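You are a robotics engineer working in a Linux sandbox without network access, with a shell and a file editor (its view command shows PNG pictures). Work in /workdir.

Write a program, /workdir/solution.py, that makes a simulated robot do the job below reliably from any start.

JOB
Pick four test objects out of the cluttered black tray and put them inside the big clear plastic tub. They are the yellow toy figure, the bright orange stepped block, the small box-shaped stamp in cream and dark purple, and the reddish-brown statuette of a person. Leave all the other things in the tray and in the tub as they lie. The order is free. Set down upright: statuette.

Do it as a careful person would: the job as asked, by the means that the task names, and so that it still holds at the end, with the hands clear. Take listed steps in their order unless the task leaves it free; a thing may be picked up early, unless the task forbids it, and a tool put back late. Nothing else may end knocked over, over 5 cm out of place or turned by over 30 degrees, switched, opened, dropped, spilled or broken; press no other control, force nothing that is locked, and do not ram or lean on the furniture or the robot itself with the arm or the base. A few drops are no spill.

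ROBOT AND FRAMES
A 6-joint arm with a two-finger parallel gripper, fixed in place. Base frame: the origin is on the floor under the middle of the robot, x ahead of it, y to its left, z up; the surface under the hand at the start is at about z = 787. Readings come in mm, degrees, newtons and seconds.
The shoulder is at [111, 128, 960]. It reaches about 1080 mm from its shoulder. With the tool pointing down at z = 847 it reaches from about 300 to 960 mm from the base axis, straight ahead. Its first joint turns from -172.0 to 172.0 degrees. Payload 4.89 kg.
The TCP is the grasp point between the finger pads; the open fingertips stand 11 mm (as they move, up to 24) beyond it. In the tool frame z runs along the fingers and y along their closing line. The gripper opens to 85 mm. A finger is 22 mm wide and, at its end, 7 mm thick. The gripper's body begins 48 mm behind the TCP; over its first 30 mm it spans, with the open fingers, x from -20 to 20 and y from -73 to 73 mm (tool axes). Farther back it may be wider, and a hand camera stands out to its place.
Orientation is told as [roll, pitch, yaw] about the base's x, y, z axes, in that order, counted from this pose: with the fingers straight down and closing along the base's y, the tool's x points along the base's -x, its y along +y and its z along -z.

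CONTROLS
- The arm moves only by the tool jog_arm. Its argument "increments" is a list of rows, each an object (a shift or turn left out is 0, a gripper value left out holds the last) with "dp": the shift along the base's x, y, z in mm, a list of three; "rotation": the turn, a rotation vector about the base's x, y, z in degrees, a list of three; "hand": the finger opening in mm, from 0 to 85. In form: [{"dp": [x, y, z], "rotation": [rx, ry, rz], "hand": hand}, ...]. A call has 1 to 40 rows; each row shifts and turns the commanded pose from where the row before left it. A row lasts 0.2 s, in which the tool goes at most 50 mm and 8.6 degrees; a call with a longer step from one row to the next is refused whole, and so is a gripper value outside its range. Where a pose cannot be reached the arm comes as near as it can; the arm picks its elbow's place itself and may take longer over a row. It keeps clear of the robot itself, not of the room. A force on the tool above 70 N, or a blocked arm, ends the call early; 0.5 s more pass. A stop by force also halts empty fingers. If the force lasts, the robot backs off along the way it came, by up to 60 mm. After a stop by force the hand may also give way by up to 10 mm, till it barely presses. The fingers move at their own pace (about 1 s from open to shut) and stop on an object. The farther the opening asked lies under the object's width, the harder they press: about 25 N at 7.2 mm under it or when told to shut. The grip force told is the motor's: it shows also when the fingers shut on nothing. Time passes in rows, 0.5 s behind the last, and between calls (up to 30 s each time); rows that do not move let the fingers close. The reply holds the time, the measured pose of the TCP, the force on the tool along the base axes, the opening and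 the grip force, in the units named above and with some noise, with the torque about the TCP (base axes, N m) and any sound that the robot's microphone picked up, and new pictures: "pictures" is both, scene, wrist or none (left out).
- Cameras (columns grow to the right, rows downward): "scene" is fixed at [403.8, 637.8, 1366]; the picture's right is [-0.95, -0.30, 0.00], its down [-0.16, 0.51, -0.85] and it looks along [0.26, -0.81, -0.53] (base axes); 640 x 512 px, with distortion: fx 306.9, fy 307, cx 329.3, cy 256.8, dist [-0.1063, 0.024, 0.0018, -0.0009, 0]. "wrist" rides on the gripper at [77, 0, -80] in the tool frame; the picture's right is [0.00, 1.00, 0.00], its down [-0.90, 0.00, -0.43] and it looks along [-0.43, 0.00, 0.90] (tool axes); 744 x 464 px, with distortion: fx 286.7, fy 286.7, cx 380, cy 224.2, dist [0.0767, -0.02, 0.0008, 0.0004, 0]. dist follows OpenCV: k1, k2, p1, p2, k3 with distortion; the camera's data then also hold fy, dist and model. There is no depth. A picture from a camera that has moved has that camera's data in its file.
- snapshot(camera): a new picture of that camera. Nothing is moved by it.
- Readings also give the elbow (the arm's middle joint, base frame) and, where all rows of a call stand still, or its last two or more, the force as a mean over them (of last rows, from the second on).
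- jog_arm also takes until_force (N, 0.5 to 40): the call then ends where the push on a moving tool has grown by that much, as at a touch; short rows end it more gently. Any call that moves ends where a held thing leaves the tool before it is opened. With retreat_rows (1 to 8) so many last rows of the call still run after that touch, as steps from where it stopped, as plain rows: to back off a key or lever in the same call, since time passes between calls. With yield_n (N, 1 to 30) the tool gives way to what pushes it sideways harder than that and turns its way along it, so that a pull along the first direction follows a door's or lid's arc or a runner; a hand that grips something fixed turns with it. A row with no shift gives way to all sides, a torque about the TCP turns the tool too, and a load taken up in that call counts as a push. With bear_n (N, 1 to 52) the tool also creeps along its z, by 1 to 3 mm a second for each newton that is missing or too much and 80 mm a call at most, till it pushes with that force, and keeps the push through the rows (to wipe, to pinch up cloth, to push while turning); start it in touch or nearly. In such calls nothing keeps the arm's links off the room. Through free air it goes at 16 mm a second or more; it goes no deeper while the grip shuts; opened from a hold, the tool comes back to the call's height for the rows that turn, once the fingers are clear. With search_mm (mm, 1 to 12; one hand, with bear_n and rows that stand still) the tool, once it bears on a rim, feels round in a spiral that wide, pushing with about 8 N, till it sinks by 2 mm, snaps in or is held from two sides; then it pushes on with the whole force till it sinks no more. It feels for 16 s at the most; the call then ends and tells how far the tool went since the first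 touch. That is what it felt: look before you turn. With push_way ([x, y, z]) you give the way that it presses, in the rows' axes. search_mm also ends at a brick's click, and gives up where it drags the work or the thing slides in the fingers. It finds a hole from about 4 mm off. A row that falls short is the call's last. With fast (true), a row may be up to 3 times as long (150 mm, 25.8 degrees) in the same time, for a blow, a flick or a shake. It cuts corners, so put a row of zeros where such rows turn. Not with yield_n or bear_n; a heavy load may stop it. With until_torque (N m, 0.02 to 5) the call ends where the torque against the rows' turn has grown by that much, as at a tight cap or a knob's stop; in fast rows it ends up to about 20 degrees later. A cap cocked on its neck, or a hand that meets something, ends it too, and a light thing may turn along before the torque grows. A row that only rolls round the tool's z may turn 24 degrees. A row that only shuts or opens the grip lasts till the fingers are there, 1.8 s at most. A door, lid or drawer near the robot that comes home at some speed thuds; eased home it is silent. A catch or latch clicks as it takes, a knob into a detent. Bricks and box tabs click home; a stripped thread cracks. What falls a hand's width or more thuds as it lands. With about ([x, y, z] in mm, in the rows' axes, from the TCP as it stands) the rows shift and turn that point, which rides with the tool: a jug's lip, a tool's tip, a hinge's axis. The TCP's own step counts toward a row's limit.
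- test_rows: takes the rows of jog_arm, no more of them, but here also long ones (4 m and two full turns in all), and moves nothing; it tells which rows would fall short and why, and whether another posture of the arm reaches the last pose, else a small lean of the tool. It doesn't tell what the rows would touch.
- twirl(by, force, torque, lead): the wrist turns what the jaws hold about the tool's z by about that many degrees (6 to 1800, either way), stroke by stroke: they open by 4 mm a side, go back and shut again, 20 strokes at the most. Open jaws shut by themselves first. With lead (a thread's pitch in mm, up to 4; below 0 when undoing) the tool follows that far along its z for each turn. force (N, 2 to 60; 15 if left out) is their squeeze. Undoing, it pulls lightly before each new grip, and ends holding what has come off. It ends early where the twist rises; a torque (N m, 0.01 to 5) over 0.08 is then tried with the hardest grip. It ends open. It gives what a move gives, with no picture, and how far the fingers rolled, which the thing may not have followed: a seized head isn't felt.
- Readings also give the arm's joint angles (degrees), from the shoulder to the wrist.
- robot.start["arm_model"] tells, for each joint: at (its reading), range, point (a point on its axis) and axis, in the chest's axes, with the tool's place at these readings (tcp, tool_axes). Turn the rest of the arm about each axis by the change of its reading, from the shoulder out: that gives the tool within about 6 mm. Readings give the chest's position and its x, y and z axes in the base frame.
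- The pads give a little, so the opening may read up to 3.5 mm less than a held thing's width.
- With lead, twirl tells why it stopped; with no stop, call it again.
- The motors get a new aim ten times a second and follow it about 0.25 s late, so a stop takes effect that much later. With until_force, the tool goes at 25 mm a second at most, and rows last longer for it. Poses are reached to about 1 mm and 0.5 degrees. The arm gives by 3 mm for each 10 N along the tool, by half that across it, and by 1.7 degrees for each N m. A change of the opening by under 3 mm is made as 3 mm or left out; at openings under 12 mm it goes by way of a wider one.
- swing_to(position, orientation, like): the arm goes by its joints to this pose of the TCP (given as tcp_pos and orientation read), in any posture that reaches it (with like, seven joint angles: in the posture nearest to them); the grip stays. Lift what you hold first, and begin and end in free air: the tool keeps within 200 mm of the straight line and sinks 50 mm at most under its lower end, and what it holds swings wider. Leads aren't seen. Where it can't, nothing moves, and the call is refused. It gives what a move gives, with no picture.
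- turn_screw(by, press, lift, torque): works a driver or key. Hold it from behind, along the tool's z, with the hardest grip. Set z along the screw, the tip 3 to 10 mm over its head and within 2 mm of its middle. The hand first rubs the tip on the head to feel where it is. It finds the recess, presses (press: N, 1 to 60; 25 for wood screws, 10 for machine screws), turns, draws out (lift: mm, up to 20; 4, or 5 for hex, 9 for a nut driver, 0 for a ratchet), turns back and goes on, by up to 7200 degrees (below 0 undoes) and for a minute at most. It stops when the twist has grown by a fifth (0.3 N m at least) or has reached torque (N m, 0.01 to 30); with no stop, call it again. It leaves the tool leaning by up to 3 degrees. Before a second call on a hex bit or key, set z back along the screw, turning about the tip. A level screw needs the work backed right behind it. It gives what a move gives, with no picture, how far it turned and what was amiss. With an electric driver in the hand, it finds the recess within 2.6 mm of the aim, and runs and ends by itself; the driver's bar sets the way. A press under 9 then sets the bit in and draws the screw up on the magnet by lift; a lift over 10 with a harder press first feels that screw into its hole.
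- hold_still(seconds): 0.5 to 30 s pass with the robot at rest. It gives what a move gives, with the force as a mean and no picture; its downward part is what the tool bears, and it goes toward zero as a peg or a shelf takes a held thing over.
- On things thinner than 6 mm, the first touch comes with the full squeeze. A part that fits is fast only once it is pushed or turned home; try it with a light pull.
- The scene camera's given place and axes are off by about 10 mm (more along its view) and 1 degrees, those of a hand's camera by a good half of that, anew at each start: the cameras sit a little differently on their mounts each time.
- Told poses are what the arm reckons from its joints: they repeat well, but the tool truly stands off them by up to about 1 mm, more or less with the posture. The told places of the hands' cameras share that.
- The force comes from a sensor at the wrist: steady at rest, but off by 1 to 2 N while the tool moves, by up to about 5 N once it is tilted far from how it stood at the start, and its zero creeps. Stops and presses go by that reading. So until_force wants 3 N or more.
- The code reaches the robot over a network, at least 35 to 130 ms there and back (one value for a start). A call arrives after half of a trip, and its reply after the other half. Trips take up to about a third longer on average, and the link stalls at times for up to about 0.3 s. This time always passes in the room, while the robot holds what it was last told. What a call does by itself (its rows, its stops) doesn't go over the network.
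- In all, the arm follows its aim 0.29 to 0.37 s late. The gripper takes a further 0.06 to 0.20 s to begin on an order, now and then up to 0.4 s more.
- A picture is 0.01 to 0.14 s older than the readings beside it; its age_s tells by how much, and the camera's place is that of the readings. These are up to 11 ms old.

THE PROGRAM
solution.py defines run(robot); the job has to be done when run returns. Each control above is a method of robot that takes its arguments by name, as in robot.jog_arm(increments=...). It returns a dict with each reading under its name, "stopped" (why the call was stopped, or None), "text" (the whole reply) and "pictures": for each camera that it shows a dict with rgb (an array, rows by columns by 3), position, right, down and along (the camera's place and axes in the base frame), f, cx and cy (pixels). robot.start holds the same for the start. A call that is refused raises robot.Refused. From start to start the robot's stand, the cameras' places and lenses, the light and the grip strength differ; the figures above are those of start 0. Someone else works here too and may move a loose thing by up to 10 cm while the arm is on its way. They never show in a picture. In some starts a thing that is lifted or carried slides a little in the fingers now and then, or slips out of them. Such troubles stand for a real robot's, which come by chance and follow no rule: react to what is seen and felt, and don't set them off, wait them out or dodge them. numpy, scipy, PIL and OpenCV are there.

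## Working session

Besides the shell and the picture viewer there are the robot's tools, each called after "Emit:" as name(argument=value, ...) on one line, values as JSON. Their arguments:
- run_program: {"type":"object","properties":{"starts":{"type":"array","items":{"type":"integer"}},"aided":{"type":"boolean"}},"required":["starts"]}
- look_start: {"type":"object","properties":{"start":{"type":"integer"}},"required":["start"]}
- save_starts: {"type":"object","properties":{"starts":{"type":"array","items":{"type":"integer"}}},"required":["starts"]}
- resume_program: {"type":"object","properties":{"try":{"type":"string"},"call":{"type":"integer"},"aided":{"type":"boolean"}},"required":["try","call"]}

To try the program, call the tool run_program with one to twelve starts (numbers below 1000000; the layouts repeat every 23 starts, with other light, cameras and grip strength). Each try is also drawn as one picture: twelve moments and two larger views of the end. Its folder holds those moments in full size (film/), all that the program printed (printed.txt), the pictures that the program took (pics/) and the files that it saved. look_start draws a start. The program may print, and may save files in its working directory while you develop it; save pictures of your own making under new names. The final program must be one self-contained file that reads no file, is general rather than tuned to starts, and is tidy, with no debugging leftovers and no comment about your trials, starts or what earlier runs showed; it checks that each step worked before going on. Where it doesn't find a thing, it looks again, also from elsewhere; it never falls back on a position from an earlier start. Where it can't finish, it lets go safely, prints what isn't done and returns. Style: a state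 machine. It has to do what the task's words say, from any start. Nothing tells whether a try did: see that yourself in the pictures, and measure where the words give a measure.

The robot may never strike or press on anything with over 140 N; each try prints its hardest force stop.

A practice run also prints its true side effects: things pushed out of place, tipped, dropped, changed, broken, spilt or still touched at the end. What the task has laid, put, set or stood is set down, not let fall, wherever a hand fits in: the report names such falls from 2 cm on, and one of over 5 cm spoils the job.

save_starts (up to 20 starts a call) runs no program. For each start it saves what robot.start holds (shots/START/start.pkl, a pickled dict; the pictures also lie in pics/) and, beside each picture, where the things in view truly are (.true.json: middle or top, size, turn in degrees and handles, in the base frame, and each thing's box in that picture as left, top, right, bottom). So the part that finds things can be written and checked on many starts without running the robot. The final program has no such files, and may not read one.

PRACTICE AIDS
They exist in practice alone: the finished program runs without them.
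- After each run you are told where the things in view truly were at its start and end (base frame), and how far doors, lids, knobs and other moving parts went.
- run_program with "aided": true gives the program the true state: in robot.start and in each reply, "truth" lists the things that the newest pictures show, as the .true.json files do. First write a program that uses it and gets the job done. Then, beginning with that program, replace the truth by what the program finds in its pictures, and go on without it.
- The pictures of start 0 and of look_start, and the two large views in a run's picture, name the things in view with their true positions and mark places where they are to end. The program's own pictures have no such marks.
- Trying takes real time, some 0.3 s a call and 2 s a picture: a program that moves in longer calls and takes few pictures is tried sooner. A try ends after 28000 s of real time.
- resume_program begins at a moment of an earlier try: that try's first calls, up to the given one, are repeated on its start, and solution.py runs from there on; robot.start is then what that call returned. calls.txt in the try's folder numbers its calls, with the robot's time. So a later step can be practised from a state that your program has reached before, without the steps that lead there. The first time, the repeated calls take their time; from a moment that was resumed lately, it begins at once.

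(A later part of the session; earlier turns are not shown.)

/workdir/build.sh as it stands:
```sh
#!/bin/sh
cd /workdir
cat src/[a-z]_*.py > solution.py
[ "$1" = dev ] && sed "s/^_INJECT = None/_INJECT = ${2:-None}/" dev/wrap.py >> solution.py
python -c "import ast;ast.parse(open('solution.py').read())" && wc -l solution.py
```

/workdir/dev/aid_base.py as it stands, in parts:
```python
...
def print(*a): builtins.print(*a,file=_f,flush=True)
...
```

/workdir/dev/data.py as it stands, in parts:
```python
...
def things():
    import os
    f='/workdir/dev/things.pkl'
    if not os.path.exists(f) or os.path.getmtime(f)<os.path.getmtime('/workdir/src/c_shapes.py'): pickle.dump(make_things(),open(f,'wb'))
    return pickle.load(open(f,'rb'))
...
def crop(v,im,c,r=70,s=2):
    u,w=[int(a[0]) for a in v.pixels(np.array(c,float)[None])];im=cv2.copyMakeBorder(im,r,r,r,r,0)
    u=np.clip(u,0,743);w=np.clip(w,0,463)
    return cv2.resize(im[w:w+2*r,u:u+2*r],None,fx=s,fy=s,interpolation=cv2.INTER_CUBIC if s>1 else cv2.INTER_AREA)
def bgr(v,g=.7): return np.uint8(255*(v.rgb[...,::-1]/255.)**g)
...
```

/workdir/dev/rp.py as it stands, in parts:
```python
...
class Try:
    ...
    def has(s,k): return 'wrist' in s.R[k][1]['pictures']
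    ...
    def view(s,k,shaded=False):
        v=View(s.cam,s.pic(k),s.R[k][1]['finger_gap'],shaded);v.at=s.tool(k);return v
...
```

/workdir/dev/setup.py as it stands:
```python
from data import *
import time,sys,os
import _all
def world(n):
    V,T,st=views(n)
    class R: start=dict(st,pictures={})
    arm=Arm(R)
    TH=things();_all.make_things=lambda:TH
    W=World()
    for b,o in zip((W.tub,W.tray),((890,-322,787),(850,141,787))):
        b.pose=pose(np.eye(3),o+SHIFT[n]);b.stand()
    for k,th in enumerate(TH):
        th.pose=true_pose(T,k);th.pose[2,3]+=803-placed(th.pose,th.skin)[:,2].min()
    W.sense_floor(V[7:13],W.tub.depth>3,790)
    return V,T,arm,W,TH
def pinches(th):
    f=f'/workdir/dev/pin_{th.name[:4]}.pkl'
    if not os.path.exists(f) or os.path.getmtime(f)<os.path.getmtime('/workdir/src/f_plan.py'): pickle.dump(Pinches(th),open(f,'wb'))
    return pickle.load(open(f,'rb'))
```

```bash
cd /workdir && cat src/g_job.py
```

```text
# ---------------------------------------------------------------- the job

# x, y, z, pitch and yaw of the tool for a look over the whole table
OVERVIEW = [(600, -300, 1130, 0, 0), (600, 0, 1150, 20, 0), (650, 300, 1100, -15, 0),
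            (740, 330, 1080, 0, -70), (760, 0, 1080, 15, 0), (720, -380, 1080, 0, 60)]
# the camera's place and what it looks at, from the middle of the tub's floor
TUB_VIEWS = [((-270, 130, 300), (-140, 0, 0)), ((-30, 200, 320), (-70, 0, 0)), ((50, 0, 320), (-20, -30, 0)),
             ((-30, -210, 300), (-60, -40, 0)), ((-150, -90, 300), (-150, -60, 0)), ((-270, -130, 300), (-140, -40, 0)),
             ((-160, 150, 300), (-160, 110, 0))]
# the camera's place, from a thing
CLOSE_VIEWS = [(0, -140, 220), (-140, 0, 220), (0, 140, 220), (60, 0, 225)]
PATIENCE = 30        # visits to one state for one thing


class Job:
    """The state machine: each state is a method that returns the next one."""

    def __init__(self, robot):
        self.arm = Arm(robot)
        self.camera = Camera(robot.start['pictures']['wrist'], self.arm.at)
        self.world = World()
        self.tub, self.tray = self.world.tub, self.world.tray
        for thing in self.world.things:
            thing.pinches = Pinches(thing)
        self.queue, self.done = list(self.world.things), []
        self.decoys, self.guesses, self.visits = {}, [], collections.Counter()
        self.thing = self.floor = self.berth = None
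        self.later, self.searches = [], 0
        self.holding, self.tub_known, self.table_known = False, False, False

    def run(self):
        state = self.survey
        while state:
            self.visits[self.thing, state] += 1
            if self.visits[self.thing, state] > PATIENCE and state in (self.inspect, self.aim):
                state = self.let_go if self.holding else self.give_up
            state = state()

    # ------------------------------------------------------------ moving and looking

    def travel(self, goal, hand=None, picture=False):
        """Rises and goes to above the goal, clear of everything; tells whether it got there."""
        gone, load = ([self.thing], carried(self.thing, self.berth.grasp.hold)) if self.holding else ([], None)
        gap = self.arm.gap if hand is None else max(hand, self.arm.gap)
        _, route = Planner(self.arm, self.world, gone).route(self.arm.at, goal, gap, load)
        if route[0, 2, 3] > self.arm.at[2, 3] + 10 and not self.arm.follow(route[:1], 25 if self.holding else 45):
            return False
        return self.arm.follow(route[1:], 30 if self.holding else 48, hand, picture)

    def view(self, shaded=False):
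        return View(self.camera, self.arm.picture(), self.arm.gap, shaded)

    def overview(self, variant):
        views = []
        for x, y, z, pitch, yaw in OVERVIEW:
            tool = pose(yawed(yaw + 35 * variant) @ turn([0, pitch, 0]) @ DOWN, [x - 110 * variant, y * (1 + variant / 6), z])
            if self.arm.reaches(tool):
                if self.tub.heights is None:
                    self.arm.follow([tool], hand=OPEN, picture=True)
                else:
                    self.travel(tool, OPEN, picture=True)
                views.append(self.view())
        return views

    def look(self, sights):
        """Views for pairs of the camera's place and its target."""
        views = []
        for eye, target in sights:
            tool = self.arm.viewpoint(self.camera.mount, eye, target, TABLE + self.tub.top + 42)
            if tool is not None:
                self.travel(tool, OPEN, picture=True)
                views.append(self.view())
        return views

    def look_round(self, middle, turned=0):
        offsets = CLOSE_VIEWS @ yawed(turned).T
        if norm(middle + offsets[-1] - spot(self.arm.at)) < norm(middle + offsets[0] - spot(self.arm.at)):
            offsets = offsets[::-1]
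        return self.look([(middle + offset, middle) for offset in offsets])

    def look_into_tub(self):
        outward = self.tub.pose @ pose(yawed(180 * (self.tub.pose[0, 0] < 0)), [0, 0, 0])
        return self.look([placed(outward, np.array(sight)) for sight in TUB_VIEWS])

    def map_tub(self, views):
        self.tub.pose, _ = self.tub.settle(views, self.tub.pose[None])
        self.tub.stand()
        self.world.sense_floor(views[:len(TUB_VIEWS)], self.tub.depth > 3, TABLE + self.tub.floor)
        self.tub_known = True

    def locate(self, thing, views, near, radius):
        """Finds the thing's pose within the radius; tells whether the views show it there."""
        volume = votes(thing, views) * (norm(ROOM[..., :2] - near[:2]) < radius)
        fits = [fit(thing, views, peak) for peak in peaks(volume, 1 + (radius > 100))]
        if thing.pose is not None:
            fits.append(refine(thing, views, thing.pose[None]))
        fits = [at for at in fits if convincing(thing, views, at)]
        if fits:
            at = likeliest(thing, views, np.array(fits))
            thing.pose = seated(thing, views, at, self.world.ground()[cells(thing.centre(at))])
        forget(views)
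        return bool(fits)

    def in_order(self, thing):
        """Whether the thing is inside the tub, and upright if it has to be."""
        points = placed(thing.pose, thing.points)
        return (self.tub.inside(points).min() > -25 and thing.centre()[2] < TABLE + self.tub.top - 20
                and not (thing.upright and angle(thing.pose[:3, 2], UP) > 12))

    def still_holds(self):
        if self.arm.reply['stopped'] or abs(self.arm.gap - self.berth.grasp.width) > 4:
            self.arm.grip(0)
        self.holding = self.arm.gap > 5
        return self.holding

    def feel_hold(self):
        """Sees how the thing sits in the hand and notes that in the berth."""
        grasp = self.berth.grasp
        hold = in_hand(self.thing, self.view(shaded=True), self.arm.at, grasp)
        width = grasp.width if abs(self.arm.gap - grasp.width) < 4 else self.arm.gap + 1
        self.berth = self.berth._replace(grasp=grasp._replace(tool=self.arm.at, hold=hold, width=width))

    def withdraw(self):
        self.arm.follow([backed(self.arm.at, 45)], 12)

    # ------------------------------------------------------------ where to put a thing

    def choose_berth(self, grasps):
        """A berth in the tub; or on the table if the thing is better taken anew from there."""
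        self.berth, self.later = None, []
        if grasps:
            self.berth_in_tub(grasps)
            if self.berth is None or self.berth.merit < -40:
                self.berth_on_table(grasps)

    def berth_in_tub(self, grasps):
        self.floor = Floor(Planner(self.arm, self.world, [self.thing]), self.tub.depth > 0, TABLE + self.tub.floor, 4)
        choices = [self.floor.berths(self.thing, grasps, self.thing.ends)]
        if choices[0]:
            for k, other in enumerate(self.queue[1:], 2):
                if other.pose is not None:
                    likely = Planner(self.arm, self.world, self.queue[:k]).grasps(other, other.pose, 40)
                    choices.append(self.floor.berths(other, likely, other.ends))
            self.berth, self.later = self.floor.pack([berths for berths in choices if berths])

    def berth_on_table(self, grasps):
        thing, radius = self.thing, norm(MAP - self.arm.base[:2])
        area = ((self.tub.depth < -90) & (self.tub.depth > -290) & (self.tray.depth < -200)
                & (radius > 400) & (radius < 650))
        if not self.table_known and not self.holding:
            self.world.sense_floor(self.look_round(at_level(MAP[area].mean(0), TABLE + 60)), area, TABLE)
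            self.table_known = True
        floor = Floor(Planner(self.arm, self.world, [thing]), area, TABLE, 14)
        options = [(thing.ends, 50), (thing.rests[len(thing.ends):], 55)]
        if self.holding:
            options.append(([-grasps[0].hold[:3, 2]], 120))
        best = -np.inf if self.berth is None else self.berth.merit
        for ups, handicap in options:
            for merit, berth in floor.stopovers(thing, grasps, ups):
                if merit - handicap > best:
                    best, self.floor, self.berth, self.later = merit - handicap, floor, berth, []

    # ------------------------------------------------------------ states

    def survey(self):
        """Finds the tub, the tray and the four things, and maps what lies in the tub."""
        views = [self.view()]
        for variant in range(3):
            views += self.overview(variant)
            self.camera.whiten(views)
            self.camera.calibrate(views)
            if self.tub.search(views) and self.tray.search(views):
                break
        else:
            print('The tub and the tray were not both found.')
            return self.finish
        self.tub.stand()
        self.tray.stand()
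        forget(views, everything=True)
        close = self.look_into_tub()
        self.camera.calibrate(views + close)
        self.tray.pose, _ = self.tray.settle(views, self.tray.pose[None])
        self.tray.stand()
        for thing in self.queue:
            self.decoys[thing] = votes(thing, views)
            for peak in peaks(self.decoys[thing] * (self.tray.inside(ROOM) > -10), 1):
                nearest = sorted(views, key=lambda view: norm(spot(view.eye) - peak))[:4]
                thing.pose = fit(thing, nearest, peak)
                self.decoys[thing] *= norm(ROOM[..., :2] - peak[:2]) > thing.radius + 25
                forget(views)
        forget(views, everything=True)
        self.map_tub(close)
        return self.choose

    def choose(self):
        if not self.queue:
            return self.review
        self.thing, self.searches = self.queue[0], 0
        self.guesses = [] if self.thing.pose is None else [self.thing.centre()]
        return self.inspect

    def search(self):
        """Looks over the whole table for a thing that isn't where it was expected."""
        if self.searches == 3:
            return self.give_up
        volume = votes(self.thing, self.overview(self.searches))
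        self.guesses = peaks(volume - 1.5 * ndimage.maximum_filter(self.decoys[self.thing], 3), 3)
        self.searches += 1
        return self.inspect

    def inspect(self):
        """Takes a close look at the thing, at the other things near it and at what else is in the way."""
        if not self.guesses:
            self.thing.pose = None
            return self.search
        thing, guess = self.thing, self.guesses.pop(0)
        views = self.look_round(guess, 25 * (self.visits[thing, self.inspect] % 3 - 1))
        if len(views) < 3 or not self.locate(thing, views, guess, 220):
            return self.inspect
        self.guesses, self.searches = [thing.centre()], 0
        if norm(thing.centre() - guess) > 70:
            return self.inspect
        for other in self.world.placed_things([thing]):
            if norm(other.centre() - thing.centre()) < 170:
                self.locate(other, views, other.centre(), 100)
        self.world.sense_clutter(views, thing.centre())
        return self.plan

    def plan(self):
        """Chooses a grasp and a berth."""
        if not self.tub_known:
            self.map_tub(self.look_into_tub())
        self.choose_berth(Planner(self.arm, self.world, [self.thing]).grasps(self.thing, self.thing.pose))
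        return self.put_off if self.berth is None else self.approach

    def approach(self):
        """Brings the open fingers round the thing, as long as it stays where it was."""
        thing, grasp = self.thing, self.berth.grasp
        above = backed(grasp.tool, 55)
        if not (self.travel(above, grasp.opening) and self.arm.follow([above], 20, picture=True)):
            thing.pinches.doubt(grasp, 15)
            return self.inspect
        if displacement(thing, self.view(shaded=True)) > 5:
            return self.inspect
        free = self.arm.follow([grasp.tool], 5, picture=True, until_force=4)
        moved = displacement(thing, self.view(shaded=True)) > 6
        if not moved and (free or norm(spot(self.arm.at) - spot(grasp.tool)) < 4):
            return self.grip
        if not moved:
            thing.pinches.doubt(grasp, 15)
        self.arm.follow([above], 12)
        return self.inspect

    def grip(self):
        grasp = self.berth.grasp
        self.arm.grip(0)
        if not -7 < self.arm.gap - grasp.width < 7:
            self.arm.grip(grasp.opening)
            self.withdraw()
            self.thing.pinches.doubt(grasp, 15)
            return self.inspect
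        self.holding = True
        self.berth = self.berth._replace(grasp=grasp._replace(tool=self.arm.at, hold=inverse(self.thing.pose) @ self.arm.at))
        return self.lift

    def lift(self):
        _, route = self.floor.way_to(self.berth)
        if self.arm.follow([shifted(self.arm.at, 24 * UP)], 8):
            self.arm.follow(route[:1], 20, picture=True)
        return self.aim

    def aim(self):
        """Suits the berth to how the thing sits in the hand now."""
        if not self.still_holds():
            return self.recover
        expected = self.berth.merit
        self.feel_hold()
        self.berth = self.floor.adjusted(self.berth, self.later)
        if self.berth.merit < expected - 25:
            self.choose_berth([self.berth.grasp])
        if self.berth is None:
            return self.let_go
        goal = self.berth.pose @ self.berth.grasp.hold
        swing = norm(turn_vector(axes(goal) @ axes(self.arm.at).T))
        return self.set_down if norm((spot(goal) - spot(self.arm.at))[:2]) < 30 and swing < 20 else self.carry

    def carry(self):
        self.travel(self.berth.pose @ self.berth.grasp.hold, picture=True)
        return self.aim

    def set_down(self):
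        """Lowers the thing till the floor bears it; if something else is in the way, it aims anew."""
        thing, arm, goal = self.thing, self.arm, self.berth.pose @ self.berth.grasp.hold
        if self.travel(goal) and arm.follow([shifted(goal, 16 * UP)], 5, until_force=4):
            arm.follow([shifted(goal, -14 * UP)], 3, until_force=4)
        if not self.still_holds():
            return self.recover
        if abs(arm.at[2, 3] - goal[2, 3]) > 4:
            self.feel_hold()
        at = arm.at @ inverse(self.berth.grasp.hold)
        height = placed(at, thing.skin)[:, 2].min() - self.floor.z
        askew = angle(at[2, :3], self.berth.pose[2, :3])
        if (height < 6 and askew < 12) if thing.upright else (height < 9 + 5 * len(thing.blocked) and askew < 35):
            return self.release
        if height >= 6:
            thing.blocked.append(self.berth.pose)
        self.travel(arm.at, picture=True)
        return self.aim

    def release(self):
        self.thing.pose = self.arm.at @ inverse(self.berth.grasp.hold)
        self.arm.grip(min(max(self.berth.grasp.width, self.arm.gap) + RELEASE, OPEN))
        self.holding = False
        self.withdraw()
        self.guesses = [self.thing.centre()]
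        return self.verify if self.tub.inside(self.thing.centre()) > 0 else self.inspect

    def let_go(self):
        """There is no berth for the held thing: lowers it where it is till it is borne, and opens the hand."""
        self.arm.follow([pose(axes(self.arm.at), at_level(spot(self.arm.at)[:2], TABLE))], 5, until_force=4)
        self.arm.grip(min(self.arm.gap + RELEASE, OPEN))
        self.holding, self.tub_known = False, False
        self.thing.pose, self.guesses = None, [spot(self.arm.at)]
        self.withdraw()
        return self.inspect

    def verify(self):
        thing = self.thing
        views = self.look_round(thing.centre())
        if not (self.locate(thing, views, thing.centre(), 100) and self.in_order(thing)):
            return self.inspect
        self.done.append(self.queue.pop(0))
        return self.choose

    def recover(self):
        """The thing has left the fingers: it is to be found and taken again, from wherever it lies."""
        fell_from = self.thing.centre(self.arm.at @ inverse(self.berth.grasp.hold))
        self.thing.pinches.doubt(self.berth.grasp, 2)
        self.thing.pose = None
        self.tub_known &= self.tub.inside(fell_from) < -80
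        self.arm.follow([shifted(self.arm.at, 40 * UP)], 20)
        self.guesses = [at_level(fell_from[:2], TABLE + 35)]
        return self.inspect

    def put_off(self):
        """No plan was found: looks once more, then lets the other things go first."""
        count = self.visits[self.thing, self.put_off]
        if count > 3:
            return self.give_up
        if count % 2:
            self.tub_known = False
            return self.inspect
        self.queue.append(self.queue.pop(0))
        return self.choose

    def give_up(self):
        self.queue.pop(0)
        return self.choose

    def review(self):
        """A last look at all that was set down; what has been disturbed is done again."""
        self.thing = None
        if self.visits[None, self.review] < 3 and self.done:
            views = self.look_into_tub()
            for thing in self.done[:]:
                nearest = sorted(views, key=lambda view: norm(spot(view.eye) - thing.centre()))[:4]
                if not (self.locate(thing, nearest, thing.centre(), 100) and self.in_order(thing)):
                    close = self.look_round(thing.centre())
                    if not (self.locate(thing, close, thing.centre(), 100) and self.in_order(thing)):
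                        self.done.remove(thing)
                        self.queue.append(thing)
        return self.choose if self.queue else self.finish

    def finish(self):
        """Takes the hand out of the way and tells what isn't done."""
        if self.tub.heights is not None:
            self.travel(pose(DOWN, OVERVIEW[1][:3]))
        for thing in self.world.things:
            if thing not in self.done:
                inside = thing.pose is not None and self.tub.heights is not None and self.in_order(thing)
                print(f'Not done: the {thing.name} ' + ('fell into the tub and could not be taken again.'
                                                        if inside else 'was not set down in the tub.'))


def run(robot):
    Job(robot).run()
```

```bash
cd /workdir && cat dev/wrap.py dev/rp.py dev/lg.sh dev/tp2.py dev/ed.py; ls dev runs
```

```text
# ==== development wrapper ====
import pickle, time, traceback, resource, builtins
np.set_printoptions(precision=1, suppress=True, linewidth=200)
_NAMES = {'orange': 'printed step block', 'yellow': 'toy figure', 'cream': 'self-inking stamp', 'reddish-brown': 'printed statuette'}
_S = dict(log=None, truth={}, replies=[], job=None, pics=0, events=[])
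import os
_INJECT = None
_RNG = np.random.default_rng(int(os.getcwd().split('start')[-1]) if 'start' in os.getcwd() else 0); _S['drops'] = {}
def _log(*a): builtins.print(*a, file=_S['log'], flush=True)
def _vec(T): return np.r_[spot(T), turn_vector(axes(T))].round(1)
def _true(th):
    t = _S['truth'].get(_NAMES[th.name.split()[0]])
    return t and (t['centre'], t['yaw'], t['tilt'])
class _Robot:
    def __init__(s, r):
        s.r, s.start, s.Refused = r, r.start, r.Refused; s.keep(r.start, None)
    def keep(s, reply, k):
        for t in reply.get('truth', []):
            if 'size' in t: _S['truth'][t['name']] = t
        r = dict(reply); r['pictures'] = {c: {a: b for a, b in p.items() if a != 'rgb'} for c, p in reply['pictures'].items()}
        _S['replies'].append((k, r))
        if reply.get('stopped'): _log('     stop', len(_S['replies']) - 1, reply['stopped'][:70], reply['tcp_pos'], reply['contact_force'], 'gap', reply['finger_gap'])
        if 'thud' in reply.get('text', ''): _log('     THUD')
    def jog_arm(s, **k):
        job, rows = _S['job'], k['increments']
        if _INJECT and job and job.holding and _S['state'] == 'carry' and len(rows) > 8 and 'until_force' not in k:
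            n = _S['drops'][job.thing.name] = _S['drops'].get(job.thing.name, 0) + 1
            if _RNG.random() < (_INJECT[job.world.things.index(job.thing)] if n == 1 else 0.1):
                i = _RNG.integers(0, len(rows) - 3); rows = [dict(r) for r in rows[:i + 3]]; rows[i]['hand'] = min(85, job.arm.gap + 14)
                s.keep(s.r.jog_arm(increments=rows), k); r = dict(s.r.jog_arm(increments=[{'hand': 0}] + STILL * 2))
                r['stopped'] = 'PRACTICE DROP'; _S['events'].append('DROP'); s.keep(r, k); return r
        r = s.r.jog_arm(**k); s.keep(r, k); return r
def _state(name):
    f = getattr(Job, name)
    def g(self):
        a = self.arm; _S['job'], _S['state'] = self, name
        _log(f"{name:9s} {self.thing.name[-9:] if self.thing else ''} call {len(_S['replies']) - 1} t {a.reply['clock']} cpu {time.process_time():.0f} mem {resource.getrusage(0).ru_maxrss >> 10}", a.coordinates(a.at).round(), 'gap', a.gap)
        _S['events'].append(name[:4] if name not in ('choose', 'aim', 'lift', 'carry', 'release', 'grip', 'plan', 'approach') else '')
        n = f(self)
        if name in ('plan', 'aim') and self.berth:
            b = self.berth; g_ = b.grasp
            _log(f'     grasp {g_.merit:.0f}', a.coordinates(g_.tool).round(), 'hold', _vec(g_.hold), f'w {g_.width:.0f} o {g_.opening:.0f} berth {b.merit:.0f}', a.coordinates(b.pose @ g_.hold).round(),
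                 'room', self.floor.room(b.thing, b.pose[None], 900), clearance(self.floor.space, (b.pose @ g_.hold)[None], hand(g_.width + RELEASE)))
            if name == 'aim': _log('     held', _vec(a.at @ inverse(g_.hold)), 'true', _true(b.thing))
        if name == 'plan': pickle.dump(dict(firm=np.int16(self.world.firm()), loose=np.int16(self.world.loose()), poses=[t.pose for t in self.world.things], bins=[self.tub.pose, self.tray.pose], error=self.camera.error, balance=self.camera.balance), open(f"w{len(_S['replies']) - 1}.pkl", 'wb'))
        if name == 'survey':
            _log('     bins', _vec(self.tub.pose), _vec(self.tray.pose), 'cam', _vec(self.camera.error))
            for t in self.world.things: _log('     rough', t.name[-9:], t.pose is not None and _vec(t.pose), _true(t))
        return n
    g.__name__ = name; setattr(Job, name, g)
for _n in [n for n in 'survey choose search inspect plan approach grip shift lift aim carry let_go set_down release verify recover put_off give_up review finish'.split() if hasattr(Job, n)]: _state(_n)
_conv, _disp, _loc = convincing, displacement, Job.locate
def convincing(thing, views, at):
    ok = _conv(thing, views, at); score = agreement(thing, views, at[None], 1200, 1, spot(at))[0]; _log(f'       fit {thing.name[-9:]} score {score:.2f} purity {purity(thing, views, at):.2f}', _vec(at), ok); return ok
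def displacement(thing, view):
    d = _disp(thing, view); _log(f'     displacement {d:.1f} purity {purity(thing, [view], thing.pose):.2f}', _true(thing)); return d
def _locate(self, thing, *a):
    ok = _loc(self, thing, *a); _log('     located', ok, thing.name[-9:], thing.pose is not None and _vec(thing.pose), 'true', _true(thing)); return ok
Job.locate = _locate
_run = run
def run(robot):
    _S['log'] = open('log.txt', 'w')
    try: _run(_Robot(robot))
    except Exception:
        _log(traceback.format_exc()); print('EXC', traceback.format_exc()[-300:])
    pickle.dump(_S['replies'], open('replies.pkl', 'wb'))
    print(' '.join(e for e in _S['events'] if e))
"replay helper: views of a finished try by call number"
from data import *
import glob,re
class Try:
    def __init__(s,name):
        s.dir=f'/workdir/runs/{name}';s.R=pickle.load(open(s.dir+'/replies.pkl','rb'))
        s.w=pickle.load(open(sorted(glob.glob(s.dir+'/w*.pkl'))[0],'rb'))
        s.files=dict(zip([k for k in range(len(s.R)) if s.has(k)],sorted(glob.glob(s.dir+'/pics/*_wrist.png'))))
        assert len(s.files)==sum(s.has(k) for k in range(len(s.R)))==len(glob.glob(s.dir+'/pics/*_wrist.png'))
        s.cam=Camera(s.pic(0),s.tool(0));s.cam.error=s.w['error'];s.cam.balance=s.w['balance']
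        s.log=open(s.dir+'/log.txt').read().split('\n')
    def tool(s,k):
        r=s.R[k][1];return pose(Rotation.from_euler('xyz',r['orientation'],degrees=True).as_matrix()@DOWN,r['tcp_pos'])
    def has(s,k): return 'wrist' in s.R[k][1]['pictures']
    def pic(s,k):
        p=dict(s.R[k][1]['pictures']['wrist']);p['rgb']=cv2.imread(s.files[k])[...,::-1].copy();return p
    def view(s,k,shaded=False):
        v=View(s.cam,s.pic(k),s.R[k][1]['finger_gap'],shaded);v.at=s.tool(k);return v
    def truth(s,k,i):
        for t in s.R[k][1].get('truth',[]):
            if t['name']==NAMES[i]: return t
    def world(s,k):
        f=max((int(re.search(r'w(\d+).pkl',f).group(1)),f) for f in glob.glob(s.dir+'/w*.pkl') if int(re.search(r'w(\d+).pkl',f).group(1))<=k)[1]
        return pickle.load(open(f,'rb'))
#!/bin/sh
# compact log: lg.sh run from_call to_call
python - "$@" <<'PY'
import sys,re
L=open(f'/workdir/runs/{sys.argv[1]}/log.txt').read().split('\n');a,b=int(sys.argv[2]),int(sys.argv[3]);on=False;fits=len(sys.argv)>4
for l in L:
    m=re.match(r'(\w+) +(.*?) ?call (\d+) t ([\d.]+) cpu \d+ mem \d+ (.*)',l)
    if m:
        on=a<=int(m.group(3))<=b
        if m.group(1) in('choose','lift','grip','carry','release','approach'): continue
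        l=f'{m.group(1)} {m.group(2)[-5:]} {m.group(3)} {m.group(5)}'
    if ' fit ' in l and not fits: continue
    if 'displacement 0.0' in l: continue
    l=re.sub(r'stopped in row \d+: the (force on the tool changed.*?|held thing left.*?) \[',lambda m:m.group(1)[:5]+' [',l)
    l=re.sub(r'(?<=\d)\.0?(?=[ \],)])','',l);l=re.sub(r'(-?\d+)\.\d(?=[ \],)])',r'\1',l);l=re.sub(r' +',' ',l).replace('[ ','[').replace(' ]',']').replace(', ',' ').replace('-0 ','0 ')
    if on: print(l)
PY
"offline: plan for fallen things at random places"
from rp import *
import time,os
from setup import pinches
def job_at(T,call):
    w=T.world(call);J=Job.__new__(Job);J.arm=Arm(types.SimpleNamespace(start=T.R[0][1]))
    W=J.world=World.__new__(World);W.tub,W.tray=make_bins();W.things=things()
    for b,p in zip((W.tub,W.tray),w['bins']): b.pose=p;b.stand()
    J.tub,J.tray=W.tub,W.tray
    W.contents=np.float32(w['loose']*(W.tub.depth>0));W.clutter=np.float32(w['loose']*(W.tub.depth<=0))
    for t,p in zip(W.things,w['poses']): t.pose=p;t.pinches=pinches(t)
    J.holding=False;J.table_known=J.tub_known=True;J.camera=T.cam
    return J
if __name__=='__main__':
    T=Try(sys.argv[1]);k=int(sys.argv[2]);zone=sys.argv[3];rng=np.random.default_rng(int(sys.argv[5]) if len(sys.argv)>5 else 0)
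    calls=[int(re.search(r'call (\d+)',l).group(1)) for l in T.log if l.startswith('plan') and ['block','figure','stamp','statuette'][k] in l]
    J=job_at(T,calls[0]);W=J.world;th=J.thing=W.things[k];J.queue=W.things[k:]
    area={'tub':(W.tub.depth>10)&(MAP[...,0]<950),'tray':(W.tray.depth>10)&(MAP[...,0]<W.tray.pose[0,3]-90),'table':(W.tub.depth<-50)&(W.tray.depth<-50)&(MAP[...,0]<620)&(MAP[...,0]>400)&(abs(MAP[...,1]+100)<400)}[zone]
    z={'tub':790,'tray':803,'table':787}[zone]
    F=Floor(Planner(J.arm,W,[th]),area,z,4)
    for i in range(int(sys.argv[4])):
        r=rng.integers(1 if k==3 else 0,len(th.rests));P=F.resting(th,th.rests[r]);P=P[F.room(th,P,600)>0];th.pose=P[rng.integers(len(P))]
        out=f'rest {r} at {spot(th.pose).round()}'
        for step in range(4):
            t0=time.time();G=Planner(J.arm,W,[th]).grasps(th,th.pose);J.choose_berth(G);b=J.berth
            if b is None: out+=f' NONE ({len(G)} grasps)';break
            out+=f' | g{b.grasp.merit:.0f} d{b.grasp.width:.0f} lean {lean(b.grasp.tool):.0f}>{lean(b.pose@b.grasp.hold):.0f} b{b.merit:.0f} {"TUB" if J.floor.z==790 else "table"} up {angle(b.pose[:3,2],UP):.0f} {time.time()-t0:.0f}s'
            if J.floor.z==790: break
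            th.pose=b.pose
        print(out,flush=True)
def sub(p,*pairs):
    p='/workdir/'+p;s=open(p).read()
    for a,b in pairs:
        assert s.count(a)==1,(p,a,s.count(a))
        s=s.replace(a,b)
    open(p,'w').write(s)
def cut(p,a,b,new):
    "replace from marker a up to marker b"
    p='/workdir/'+p;s=open(p).read();assert s.count(a)==1,(a,s.count(a))
    i=s.index(a);j=len(s) if b is None else s.index(b,i)
    open(p,'w').write(s[:i]+new+s[j:])
dev:
V3.pkl
V6.pkl
_all.py
aid1.py
aid2.py
aid3.py
aid_base.py
c1.py
c2.py
cal0.npy
cal1.npy
cal13.npy
cal15.npy
cal17.npy
cal19.npy
cal21.npy
cal3.npy
cal4.npy
cal7.npy
cal9.npy
cams.py
col1.py
colours.pkl
data.py
ed.py
fitm.py
hull.py
lg.sh
lib0.py
mont.py
o1.txt
o2.txt
ov.py
ovw0.png
ovw1.png
ovw2.png
pin_crea.pkl
pin_oran.pkl
pin_redd.pkl
pin_yell.pkl
rp.py
setup.py
survey.py
sweep0.py
t.png
t.py
t0.png
t1.png
t2.png
t3.py
t4.py
tb1.py
tf1.py
th1.py
things.pkl
tp1.py
tp2.py
tray1.py
trayM.npy
tub1.py
tub2.py
tubM.npy
wrap.py

runs:
003_start2
004_start2
005_start0
005_start1
005_start10
005_start11
005_start12
005_start3
005_start4
005_start5
005_start6
005_start7
005_start8
005_start9
006_start2
007_start0
007_start1
007_start13
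007_start15
007_start17
007_start19
007_start21
007_start3
007_start4
007_start6
007_start7
007_start9
008_start2
009_start2
010_start0
010_start1
010_start3
010_start4
010_start5
010_start6
011_start10
011_start11
011_start12
011_start4
011_start7
011_start8
011_start9
```

```bash
cd /workdir && ./build.sh && cd dev && ./lg.sh 011_start7 165 260 | head -70
```

```text
1703 solution.py
inspect stamp 167 [646 -258 974 0 0 100] gap 85.2
 located True ple stamp [619 -164 942 0 0 15] true ([619 -166 937] 105 90)
plan stamp 171 [607 -174 1098 0 0 -190] gap 85.2
 grasp 29 [627 -162 947 16 -58 16] hold [8 0 5 0 120 0] w 60 o 80 berth 20 [663 -357 825 -16 26 32] room [10] [7]
 displacement inf purity -0.17 ([619 -166 937] 105 90)
inspect stamp 180 [581 -175 976 16 -58 15] gap 80.4
 located True ple stamp [618 -164 942 0 0 15] true ([619 -166 937] 105 90)
plan stamp 186 [651 -232 1094 0 1 70] gap 85.2
 grasp 29 [627 -162 947 16 -58 16] hold [8 0 5 0 120 0] w 60 o 80 berth 20 [663 -357 825 -16 26 32] room [10] [7]
 displacement inf purity -0.14 ([619 -166 937] 105 90)
inspect stamp 188 [581 -175 975 16 -57 16] gap 80.4
 located True ple stamp [619 -165 942 0 0 14] true ([619 -166 937] 105 90)
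plan stamp 194 [672 -216 1094 0 0 100] gap 85.2
 grasp 29 [627 -163 947 15 -58 15] hold [8 0 5 0 120 0] w 60 o 80 berth 20 [663 -357 825 -16 26 32] room [10] [7]
 displacement inf purity -0.13 ([619 -166 937] 105 90)
inspect stamp 196 [582 -175 974 15 -58 15] gap 80.4
 located True ple stamp [619 -164 942 0 0 15] true ([619 -166 937] 105 90)
plan stamp 202 [616 -234 1094 0 0 50] gap 85.2
 grasp 29 [627 -162 947 16 -58 16] hold [8 0 5 0 120 0] w 60 o 80 berth 20 [663 -357 825 -16 26 32] room [10] [7]
 displacement inf purity -0.14 ([619 -166 937] 105 90)
inspect stamp 204 [581 -176 975 16 -58 16] gap 80.4
 located True ple stamp [619 -164 942 0 0 15] true ([619 -166 937] 105 90)
plan stamp 210 [651 -234 1094 0 0 70] gap 85.2
 grasp 29 [627 -163 947 16 -58 15] hold [8 0 5 0 120 0] w 60 o 80 berth 20 [663 -357 825 -16 26 32] room [10] [7]
 displacement inf purity -0.13 ([619 -166 937] 105 90)
inspect stamp 212 [581 -175 975 16 -58 16] gap 80.4
 located True ple stamp [619 -165 942 0 0 15] true ([619 -166 937] 105 90)
plan stamp 218 [673 -217 1095 0 0 100] gap 85.2
 grasp 29 [627 -163 947 16 -58 15] hold [8 0 5 0 120 0] w 60 o 80 berth 20 [663 -357 825 -16 26 32] room [10] [7]
 displacement inf purity -0.12 ([619 -166 937] 105 90)
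inspect stamp 220 [581 -175 975 15 -58 15] gap 80.4
 located True ple stamp [619 -164 942 0 0 15] true ([619 -166 937] 105 90)
plan stamp 226 [615 -233 1095 0 0 50] gap 85.2
 grasp 29 [627 -162 947 16 -58 16] hold [8 0 5 0 120 0] w 60 o 80 berth 20 [663 -357 825 -16 26 32] room [10] [7]
 displacement inf purity -0.14 ([619 -166 937] 105 90)
inspect stamp 228 [581 -175 975 16 -58 16] gap 80.4
 located True ple stamp [618 -164 942 0 0 15] true ([619 -166 937] 105 90)
plan stamp 234 [651 -232 1095 0 0 70] gap 85.2
 grasp 29 [627 -163 947 16 -58 15] hold [8 0 5 0 120 0] w 60 o 80 berth 20 [663 -357 825 -16 26 32] room [10] [7]
 displacement inf purity -0.13 ([619 -166 937] 105 90)
inspect stamp 236 [581 -175 975 16 -58 15] gap 80.4
 located True ple stamp [619 -165 942 0 0 15] true ([619 -166 937] 105 90)
plan stamp 242 [672 -218 1094 0 0 100] gap 85.2
 grasp 29 [627 -163 947 16 -58 15] hold [8 0 5 0 120 0] w 60 o 80 berth 20 [663 -357 825 -16 26 32] room [10] [7]
 displacement inf purity -0.18 ([619 -166 937] 105 90)
inspect stamp 244 [582 -175 974 16 -58 15] gap 80.4
 located True ple stamp [618 -164 942 0 0 15] true ([619 -166 937] 105 90)
plan stamp 250 [615 -233 1095 -1 0 50] gap 85.2
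 grasp 29 [627 -162 947 16 -58 15] hold [8 0 5 0 120 0] w 60 o 80 berth 20 [663 -357 825 -16 26 32] room [10] [7]
 displacement inf purity -0.14 ([619 -166 937] 105 90)
inspect stamp 252 [580 -175 975 16 -58 15] gap 80.4
 located True ple stamp [618 -164 942 0 0 15] true ([619 -166 937] 105 90)
plan stamp 258 [652 -234 1094 0 0 70] gap 85.2
 grasp 29 [627 -162 947 16 -58 15] hold [8 0 5 0 120 0] w 60 o 80 berth 20 [663 -357 825 -16 26 32] room [10] [7]
 displacement inf purity -0.15 ([619 -166 937] 105 90)
inspect stamp 260 [581 -175 975 16 -58 15] gap 80.4
 located True ple stamp [619 -165 942 0 0 15] true ([619 -166 937] 105 90)
```

Emit:
run_program(starts=[26])

```text
start 26: the program ran to its end; ended at 472 s after 124 calls; force stops 0; side effects: none; picture: runs/012_start26/film.png
truly, at the start (base frame, mm): toy figure middle [768.0, 135.0, 824.0], turned -93.0 degrees; printed step block middle [747.0, 55.0, 840.0], turned -94.0 degrees; self-inking stamp middle [741.0, 4.0, 821.0], turned 89.0 degrees; printed statuette middle [933.0, 294.0, 846.0], turned -90.0 degrees
truly, at the end (base frame, mm): toy figure middle [732.0, -434.0, 811.0], turned 133.0 degrees; printed step block middle [719.0, -189.0, 828.0], turned 102.0 degrees; self-inking stamp middle [710.0, -332.0, 809.0], turned -91.0 degrees; printed statuette middle [844.0, -432.0, 834.0], turned -115.0 degrees; round tape measure middle [818.0, 91.0, 815.0], turned -90.0 degrees; pipe connector middle [868.0, -20.0, 828.0], turned -90.0 degrees; wall hook pack middle [870.0, 49.0, 821.0], turned -119.0 degrees
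truly, parts that move: stamp grip slides from 0 (shut) to 11 (open) mm: -0 at the start, -0 to -0 on the way, -0 at the end
```

```bash
cd /workdir/dev && cat data.py setup.py && cat fitm.py | head -80 && ./lg.sh 011_start8 0 999 | grep -n "igure\|DROP\|THUD" | head -50
```

```text
import sys,pickle;sys.path.insert(0,'/workdir/src')
import numpy as np,cv2
np.set_printoptions(precision=2,suppress=True,linewidth=170)
from mont import mont
STARTS=[0,1,3,4,7,9,13,15,17,19,21]
def load(n,run='007'):
    L,st=pickle.load(open(f'/workdir/runs/{run}_start{n}/log.pkl','rb'))
    for e in L: e['pic']['rgb']=cv2.imdecode(e['pic']['rgb'],1)
    return L,st
import glob,types
def module(*extra):
    src=''.join(open(f).read() for f in sorted(glob.glob('/workdir/src/[a-z]_*.py')))
    open('/workdir/dev/_all.py','w').write(src)
    import importlib,_all;return importlib.reload(_all)
S=module();globals().update({k:v for k,v in vars(S).items() if not k.startswith('__')})
SHIFT={n:np.array([50,0,0] if n in(0,3,6,9,23) else [0,-50,0] if n in (1,4,7,10,12,24) else [0,0,0.]) for n in range(30)}
def views(n,cal=True):
    import os
    L,st=load(n);cam=Camera(L[0]['pic'],L[0]['at']);V=[]
    for e in L:
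        v=View(cam,e['pic'],e['gap']);v.tag=e['tag'];v.at=e['at'];V.append(v)
    f=f'/workdir/dev/cal{n}.npy'
    if cal:
        if not os.path.exists(f): cam.calibrate(V[:19]);np.save(f,cam.error)
        cam.error=np.load(f)
    if hasattr(cam,'whiten'): cam.whiten(V[:7])
    return V,L[-1]['T'],st
def vec(T): return np.r_[turn_vector(axes(T)),spot(T)]
NAMES=['printed step block','toy figure','self-inking stamp','printed statuette']
def things():
    import os
    f='/workdir/dev/things.pkl'
    if not os.path.exists(f) or os.path.getmtime(f)<os.path.getmtime('/workdir/src/c_shapes.py'): pickle.dump(make_things(),open(f,'wb'))
    return pickle.load(open(f,'rb'))
def true_pose(T,k):
    t=T[NAMES[k]];R=yawed(t['yaw']+(90 if k!=2 else -90))
    if k==2:R=R@turn([0,2,0])
    return pose(R,np.array(t['centre'])+[(2,0,2),(0,0,0),(2,-1,2),(2,0,2)][k])
def render(v,th,P):
    "label image by painter's algorithm"
    X=placed(P,th.skin);u,w=v.pixels(X);d=norm(X-spot(v.eye));o=np.argsort(-d)
    from scipy.spatial import cKDTree
    lab=th.labels[cKDTree(th.points).query(th.skin)[1]]
    im=np.zeros(v.rgb.shape[:2],np.uint8)
    for i in o: cv2.circle(im,(int(u[i]*8),int(w[i]*8)),int(8*287*.95/d[i]),int(lab[i])+1,-1,8,3)
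    return im
def crop(v,im,c,r=70,s=2):
    u,w=[int(a[0]) for a in v.pixels(np.array(c,float)[None])];im=cv2.copyMakeBorder(im,r,r,r,r,0)
    u=np.clip(u,0,743);w=np.clip(w,0,463)
    return cv2.resize(im[w:w+2*r,u:u+2*r],None,fx=s,fy=s,interpolation=cv2.INTER_CUBIC if s>1 else cv2.INTER_AREA)
def bgr(v,g=.7): return np.uint8(255*(v.rgb[...,::-1]/255.)**g)
def drawn(v,th,P,im=None):
    im=bgr(v) if im is None else im.copy()
    m=render(v,th,P);cv2.drawContours(im,cv2.findContours(np.uint8(m>0),cv2.RETR_LIST,cv2.CHAIN_APPROX_NONE)[0],-1,(0,255,0),1);return im
def evim(v,th):
    e=evidence(v,th,1).reshape(-1,466,744)[:,1:-1];o=np.zeros((464,744,3))
    o[...,2]=e[0];o[...,1]=e[1] if len(e)==2 else e[2];o[...,0]=e[1]
    return np.uint8((o+1)*127)
def hm(H,flat,lo=787,hi=920,s=4):
    im=cv2.applyColorMap(np.uint8(np.clip((H-lo)/(hi-lo),0,1)*235+20),cv2.COLORMAP_TURBO);im[H<1]=0
    im=cv2.resize(im,None,fx=s,fy=s,interpolation=0)
    for i,x in enumerate(flat[:,0,0]):
        if round(x)%50==0:
            cv2.putText(im,str(int(x)),(0,i*s+4),0,.4,(255,255,255),1)
            for j,y in enumerate(flat[0,:,1]):
                if round(y)%50==0: cv2.circle(im,(j*s,i*s),1,(255,255,255),-1);cv2.putText(im,str(int(y)),(j*s-10,10),0,.4,(255,255,255),1)
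    return im
def region(x0,x1,y0,y1): return MAP[int((x0-200)/2):int((x1-200)/2),int((y0+800)/2):int((y1+800)/2)]
from data import *
import time,sys,os
import _all
def world(n):
    V,T,st=views(n)
    class R: start=dict(st,pictures={})
    arm=Arm(R)
    TH=things();_all.make_things=lambda:TH
    W=World()
    for b,o in zip((W.tub,W.tray),((890,-322,787),(850,141,787))):
        b.pose=pose(np.eye(3),o+SHIFT[n]);b.stand()
    for k,th in enumerate(TH):
        th.pose=true_pose(T,k);th.pose[2,3]+=803-placed(th.pose,th.skin)[:,2].min()
    W.sense_floor(V[7:13],W.tub.depth>3,790)
    return V,T,arm,W,TH
def pinches(th):
    f=f'/workdir/dev/pin_{th.name[:4]}.pkl'
    if not os.path.exists(f) or os.path.getmtime(f)<os.path.getmtime('/workdir/src/f_plan.py'): pickle.dump(Pinches(th),open(f,'wb'))
    return pickle.load(open(f,'rb'))
from hull import *
import sys
def sd(kind,a,P):
    x,y,z=P[...,0],P[...,1],P[...,2]
    if kind=='box':
        q=np.abs(P-a[:3])-(a[3:6]-a[6]);return np.linalg.norm(np.maximum(q,0),axis=-1)+np.minimum(q.max(-1),0)-a[6]
    if kind=='egg':
        q=(P-a[:3])/a[3:6];k=np.linalg.norm(q,axis=-1);return k*(k-1)/(np.linalg.norm(q/a[3:6],axis=-1)+1e-9)
    if kind=='limb':
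        d=a[3:6]-a[:3];t=np.clip((P-a[:3])@d/(d@d),0,1);return np.linalg.norm(P-a[:3]-t[...,None]*d,axis=-1)-a[6]-t*(a[7]-a[6])
    if kind=='slab':
        v=a[2:].reshape(-1,2);d=np.full(x.shape,1e9);ins=np.zeros(x.shape,bool)
        for p,q in zip(v,np.roll(v,-1,0)):
            e=q-p;t=np.clip(((x-p[0])*e[0]+(z-p[1])*e[1])/(e@e),0,1);d=np.minimum(d,np.hypot(x-p[0]-t*e[0],z-p[1]-t*e[1]))
            ins^=((p[1]>z)!=(q[1]>z))&(x<p[0]+(z-p[1])*e[0]/(e[1] if e[1] else 1))
        d=np.where(ins,-d,d);w=np.maximum(a[0]-y,y-a[1]);return np.hypot(np.maximum(d,0),np.maximum(w,0))+np.minimum(np.maximum(d,w),0)
M={'printed statuette':(True,[('box',[0,0,-36.5,28.5,34.5,7,.5]),('limb',[6,0,-26,6,0,-1,15.5,14]),('egg',[6,0,4,13,19,9]),('egg',[6,0,29,14.5,14.5,14.5]),('limb',[7,20.5,6,2,21.5,-12,5.8,5.5]),('limb',[2,21.5,-12,-13,14,-17,5.5,4.5]),('limb',[0,9,-23,-19,11,-24,7,6]),('box',[-23,11,-19,3.5,6,10,2])]),
'printed step block':(False,[('slab',[-16.5,-3.3,-49,-37.5,49,-37.5,49,37.5,3,37.5,-12,5,-25,3,-30,-19,-49,-22]),('slab',[-3.3,16.5,-49,-37.5,11,-37.5,11,28,-1,28,-6,14,-6,-6,-23,-6,-23,-22,-49,-22])]),
'toy figure':(True,[('egg',[0,0,0,36,32,21]),('egg',[24,0,0,15,28,14]),('egg',[57,0,0,14.5,14.5,14.5]),('limb',[30,0,0,50,0,0,11,10]),('limb',[-15,16,0,-46,24,0,17,14]),('box',[-64,28,-3,7,12,16,4]),('limb',[28,20,0,14,42,0,11,9]),('egg',[9,53,0,9,7,5])])}
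def msd(sym,parts,P):
    if sym: P=P.copy();P[...,1]=np.abs(P[...,1])
    return np.min([sd(k,np.array(a,float),P) for k,a in parts],0)
def rays(n,views):
    O=[];D=[]
    for v in views:
        m=cv2.morphologyEx(mask(v,n).astype(np.uint8),cv2.MORPH_CLOSE,np.ones((3,3)))
        c=v.proj(np.array(T[n]['centre'],float));k,lab=cv2.connectedComponents(m);l=lab[int(c[1]),int(c[0])]
        if l==0: continue
        cs=max(cv2.findContours((lab==l).astype(np.uint8),cv2.RETR_EXTERNAL,cv2.CHAIN_APPROX_NONE)[0],key=len)[::3,0]
        cs=cs[(cs[:,1]>2)&(cs[:,1]<461)]
        D.append(v.ray(cs));O.append(np.tile(v.p,(len(cs),1)))
    return np.vstack(O),np.vstack(D)
if __name__=='__main__':
  for n,(sym,parts) in M.items():
    vs=[];
    for v in V:
        if v.tag==n and (not vs or np.linalg.norm(v.p-vs[-1].p)>20): vs.append(v)
    O,D=rays(n,vs);R,c=frame(n);O=(O-c)@R;D=D@R
    x0=np.r_[np.zeros(6),np.concatenate([a for k,a in parts])]
    def un(x):
        i=6;o=[]
        for k,a in parts:o.append((k,x[i:i+len(a)]));i+=len(a)
        return o
    w=np.r_[np.full(6,.01),np.full(len(x0)-6,.35)]
    if n=='printed statuette': w[[6,7,8,9,10,11]]=[30,30,1,10,10,1]
    if n=='printed step block': w[[6,8,9,10,11,12,13,25,26,27,29]]=30
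    if n=='toy figure': w[[8,7]]=30
    i=6
    for k,a in parts:
        if sym and k!='slab':
            if a[1]==0: w[i+1]=30
            if k=='limb' and a[4]==0:w[i+4]=30
        i+=len(a)
    t0=-(O*D).sum(1);x=x0.copy()
    def tf(x,P): return (P-x[3:6])@Rot.from_rotvec(x[:3],degrees=True).as_matrix()
    for it in range(10):
        ts=t0[:,None]+np.arange(-70,70,1.);P=O[:,None]+D[:,None]*ts[...,None]
        P=P[np.arange(len(P)),msd(sym,un(x),tf(x,P)).argmin(1)]
        r=least_squares(lambda x:np.r_[msd(sym,un(x),tf(x,P))-.1,(x-x0)*w],x,loss='soft_l1',f_scale=.7,max_nfev=4);x=r.x
    print(n,'pose',x[:6],'rms',np.sqrt(np.mean(r.fun[:len(P)]**2)),np.percentile(np.abs(r.fun[:len(P)]),[50,90]))
    for k,a in un(x):print('  ',k,[float(q) for q in np.round(a*2)/2])
4: rough oy figure [718 137 823 -1 0 -3] ([718 136 824] -93 0)
9: located True oy figure [717 136 824 0 0 -2] true ([718 136 824] -93 0)
23:inspect igure 36 [762 -498 968 0 0 110] gap 85.3
24: located True oy figure [717 136 824 0 0 -2] true ([718 136 824] -93 0)
26:plan igure 40 [701 113 978 0 0 -160] gap 85.3
28:aim igure 46 [698 138 927 0 0 -3] gap 72.3
32:aim igure 47 [591 -298 975 0 0 -111] gap 9.6
35:recover igure 48 [591 -298 975 0 0 -111] gap 0.0
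36:inspect igure 49 [591 -298 1016 0 0 -111] gap 0.0
37: located True oy figure [402 -238 808 -163 75 -0] true ([403 -240 808] 41 173)
38:inspect igure 53 [633 -364 971 0 0 100] gap 85.3
39: located True oy figure [404 -239 808 -163 74 -0] true ([403 -240 808] 41 173)
40:plan igure 57 [386 -305 966 0 0 50] gap 85.3
42:aim igure 70 [389 -222 856 11 10 -49] gap 73.3
45:aim igure 71 [706 -413 968 10 -11 -136] gap 73.3
48:set_down igure 71 [706 -413 968 10 -11 -136] gap 73.3
50:verify igure 77 [697 -421 858 10 -10 -137] gap 84.0
51: located True oy figure [691 -428 811 66 -167 0] true ([689 -429 811] -46 174)
82: stop 129 PRACTICE DROP [802 292 982] [0 0 -0] gap 0.0
105: located True oy figure [691 -428 811 0 0 -136] true ([689 -429 811] -46 174)
```

```bash
cd /workdir/dev && cat mont.py && cat > t.py <<'E'
from rp import *
T=Try('011_start8');th=things()[1]
ims=[]
for ks,c in (([37,38,39,40],(717,136,824)),([54,55,56,57],(403,-240,808)),([78,79,80,81],(689,-429,811))):
    for k in ks:
        if T.has(k):
            v=T.view(k);ims.append(crop(v,bgr(v,.9),c,95,2))
print(len(ims))
cv2.imwrite('t.png',np.vstack([np.hstack(ims[i:i+4]) for i in range(0,len(ims)//4*4,4)]))
E
python t.py
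```

```text
import sys,cv2,numpy as np
def mont(files,out,cols=2,scale=1.0):
    ims=[]
    for f in files:
        im=cv2.imread(f) if isinstance(f,str) else f.copy()
        if isinstance(f,str): cv2.putText(im,f.split('/')[-1][:-4],(5,15),0,.5,(0,255,255),1)
        ims.append(im)
    h=max(i.shape[0] for i in ims);w=max(i.shape[1] for i in ims)
    ims=[cv2.copyMakeBorder(i,0,h-i.shape[0],0,w-i.shape[1],0) for i in ims]
    while len(ims)%cols: ims.append(np.zeros_like(ims[0]))
    m=np.vstack([np.hstack(ims[i:i+cols]) for i in range(0,len(ims),cols)])
    if scale!=1: m=cv2.resize(m,None,fx=scale,fy=scale,interpolation=cv2.INTER_CUBIC if scale>1 else cv2.INTER_AREA)
    cv2.imwrite(out,m)
if __name__=='__main__':
    mont(sys.argv[4:],sys.argv[1],int(sys.argv[2]),float(sys.argv[3]))
11
```

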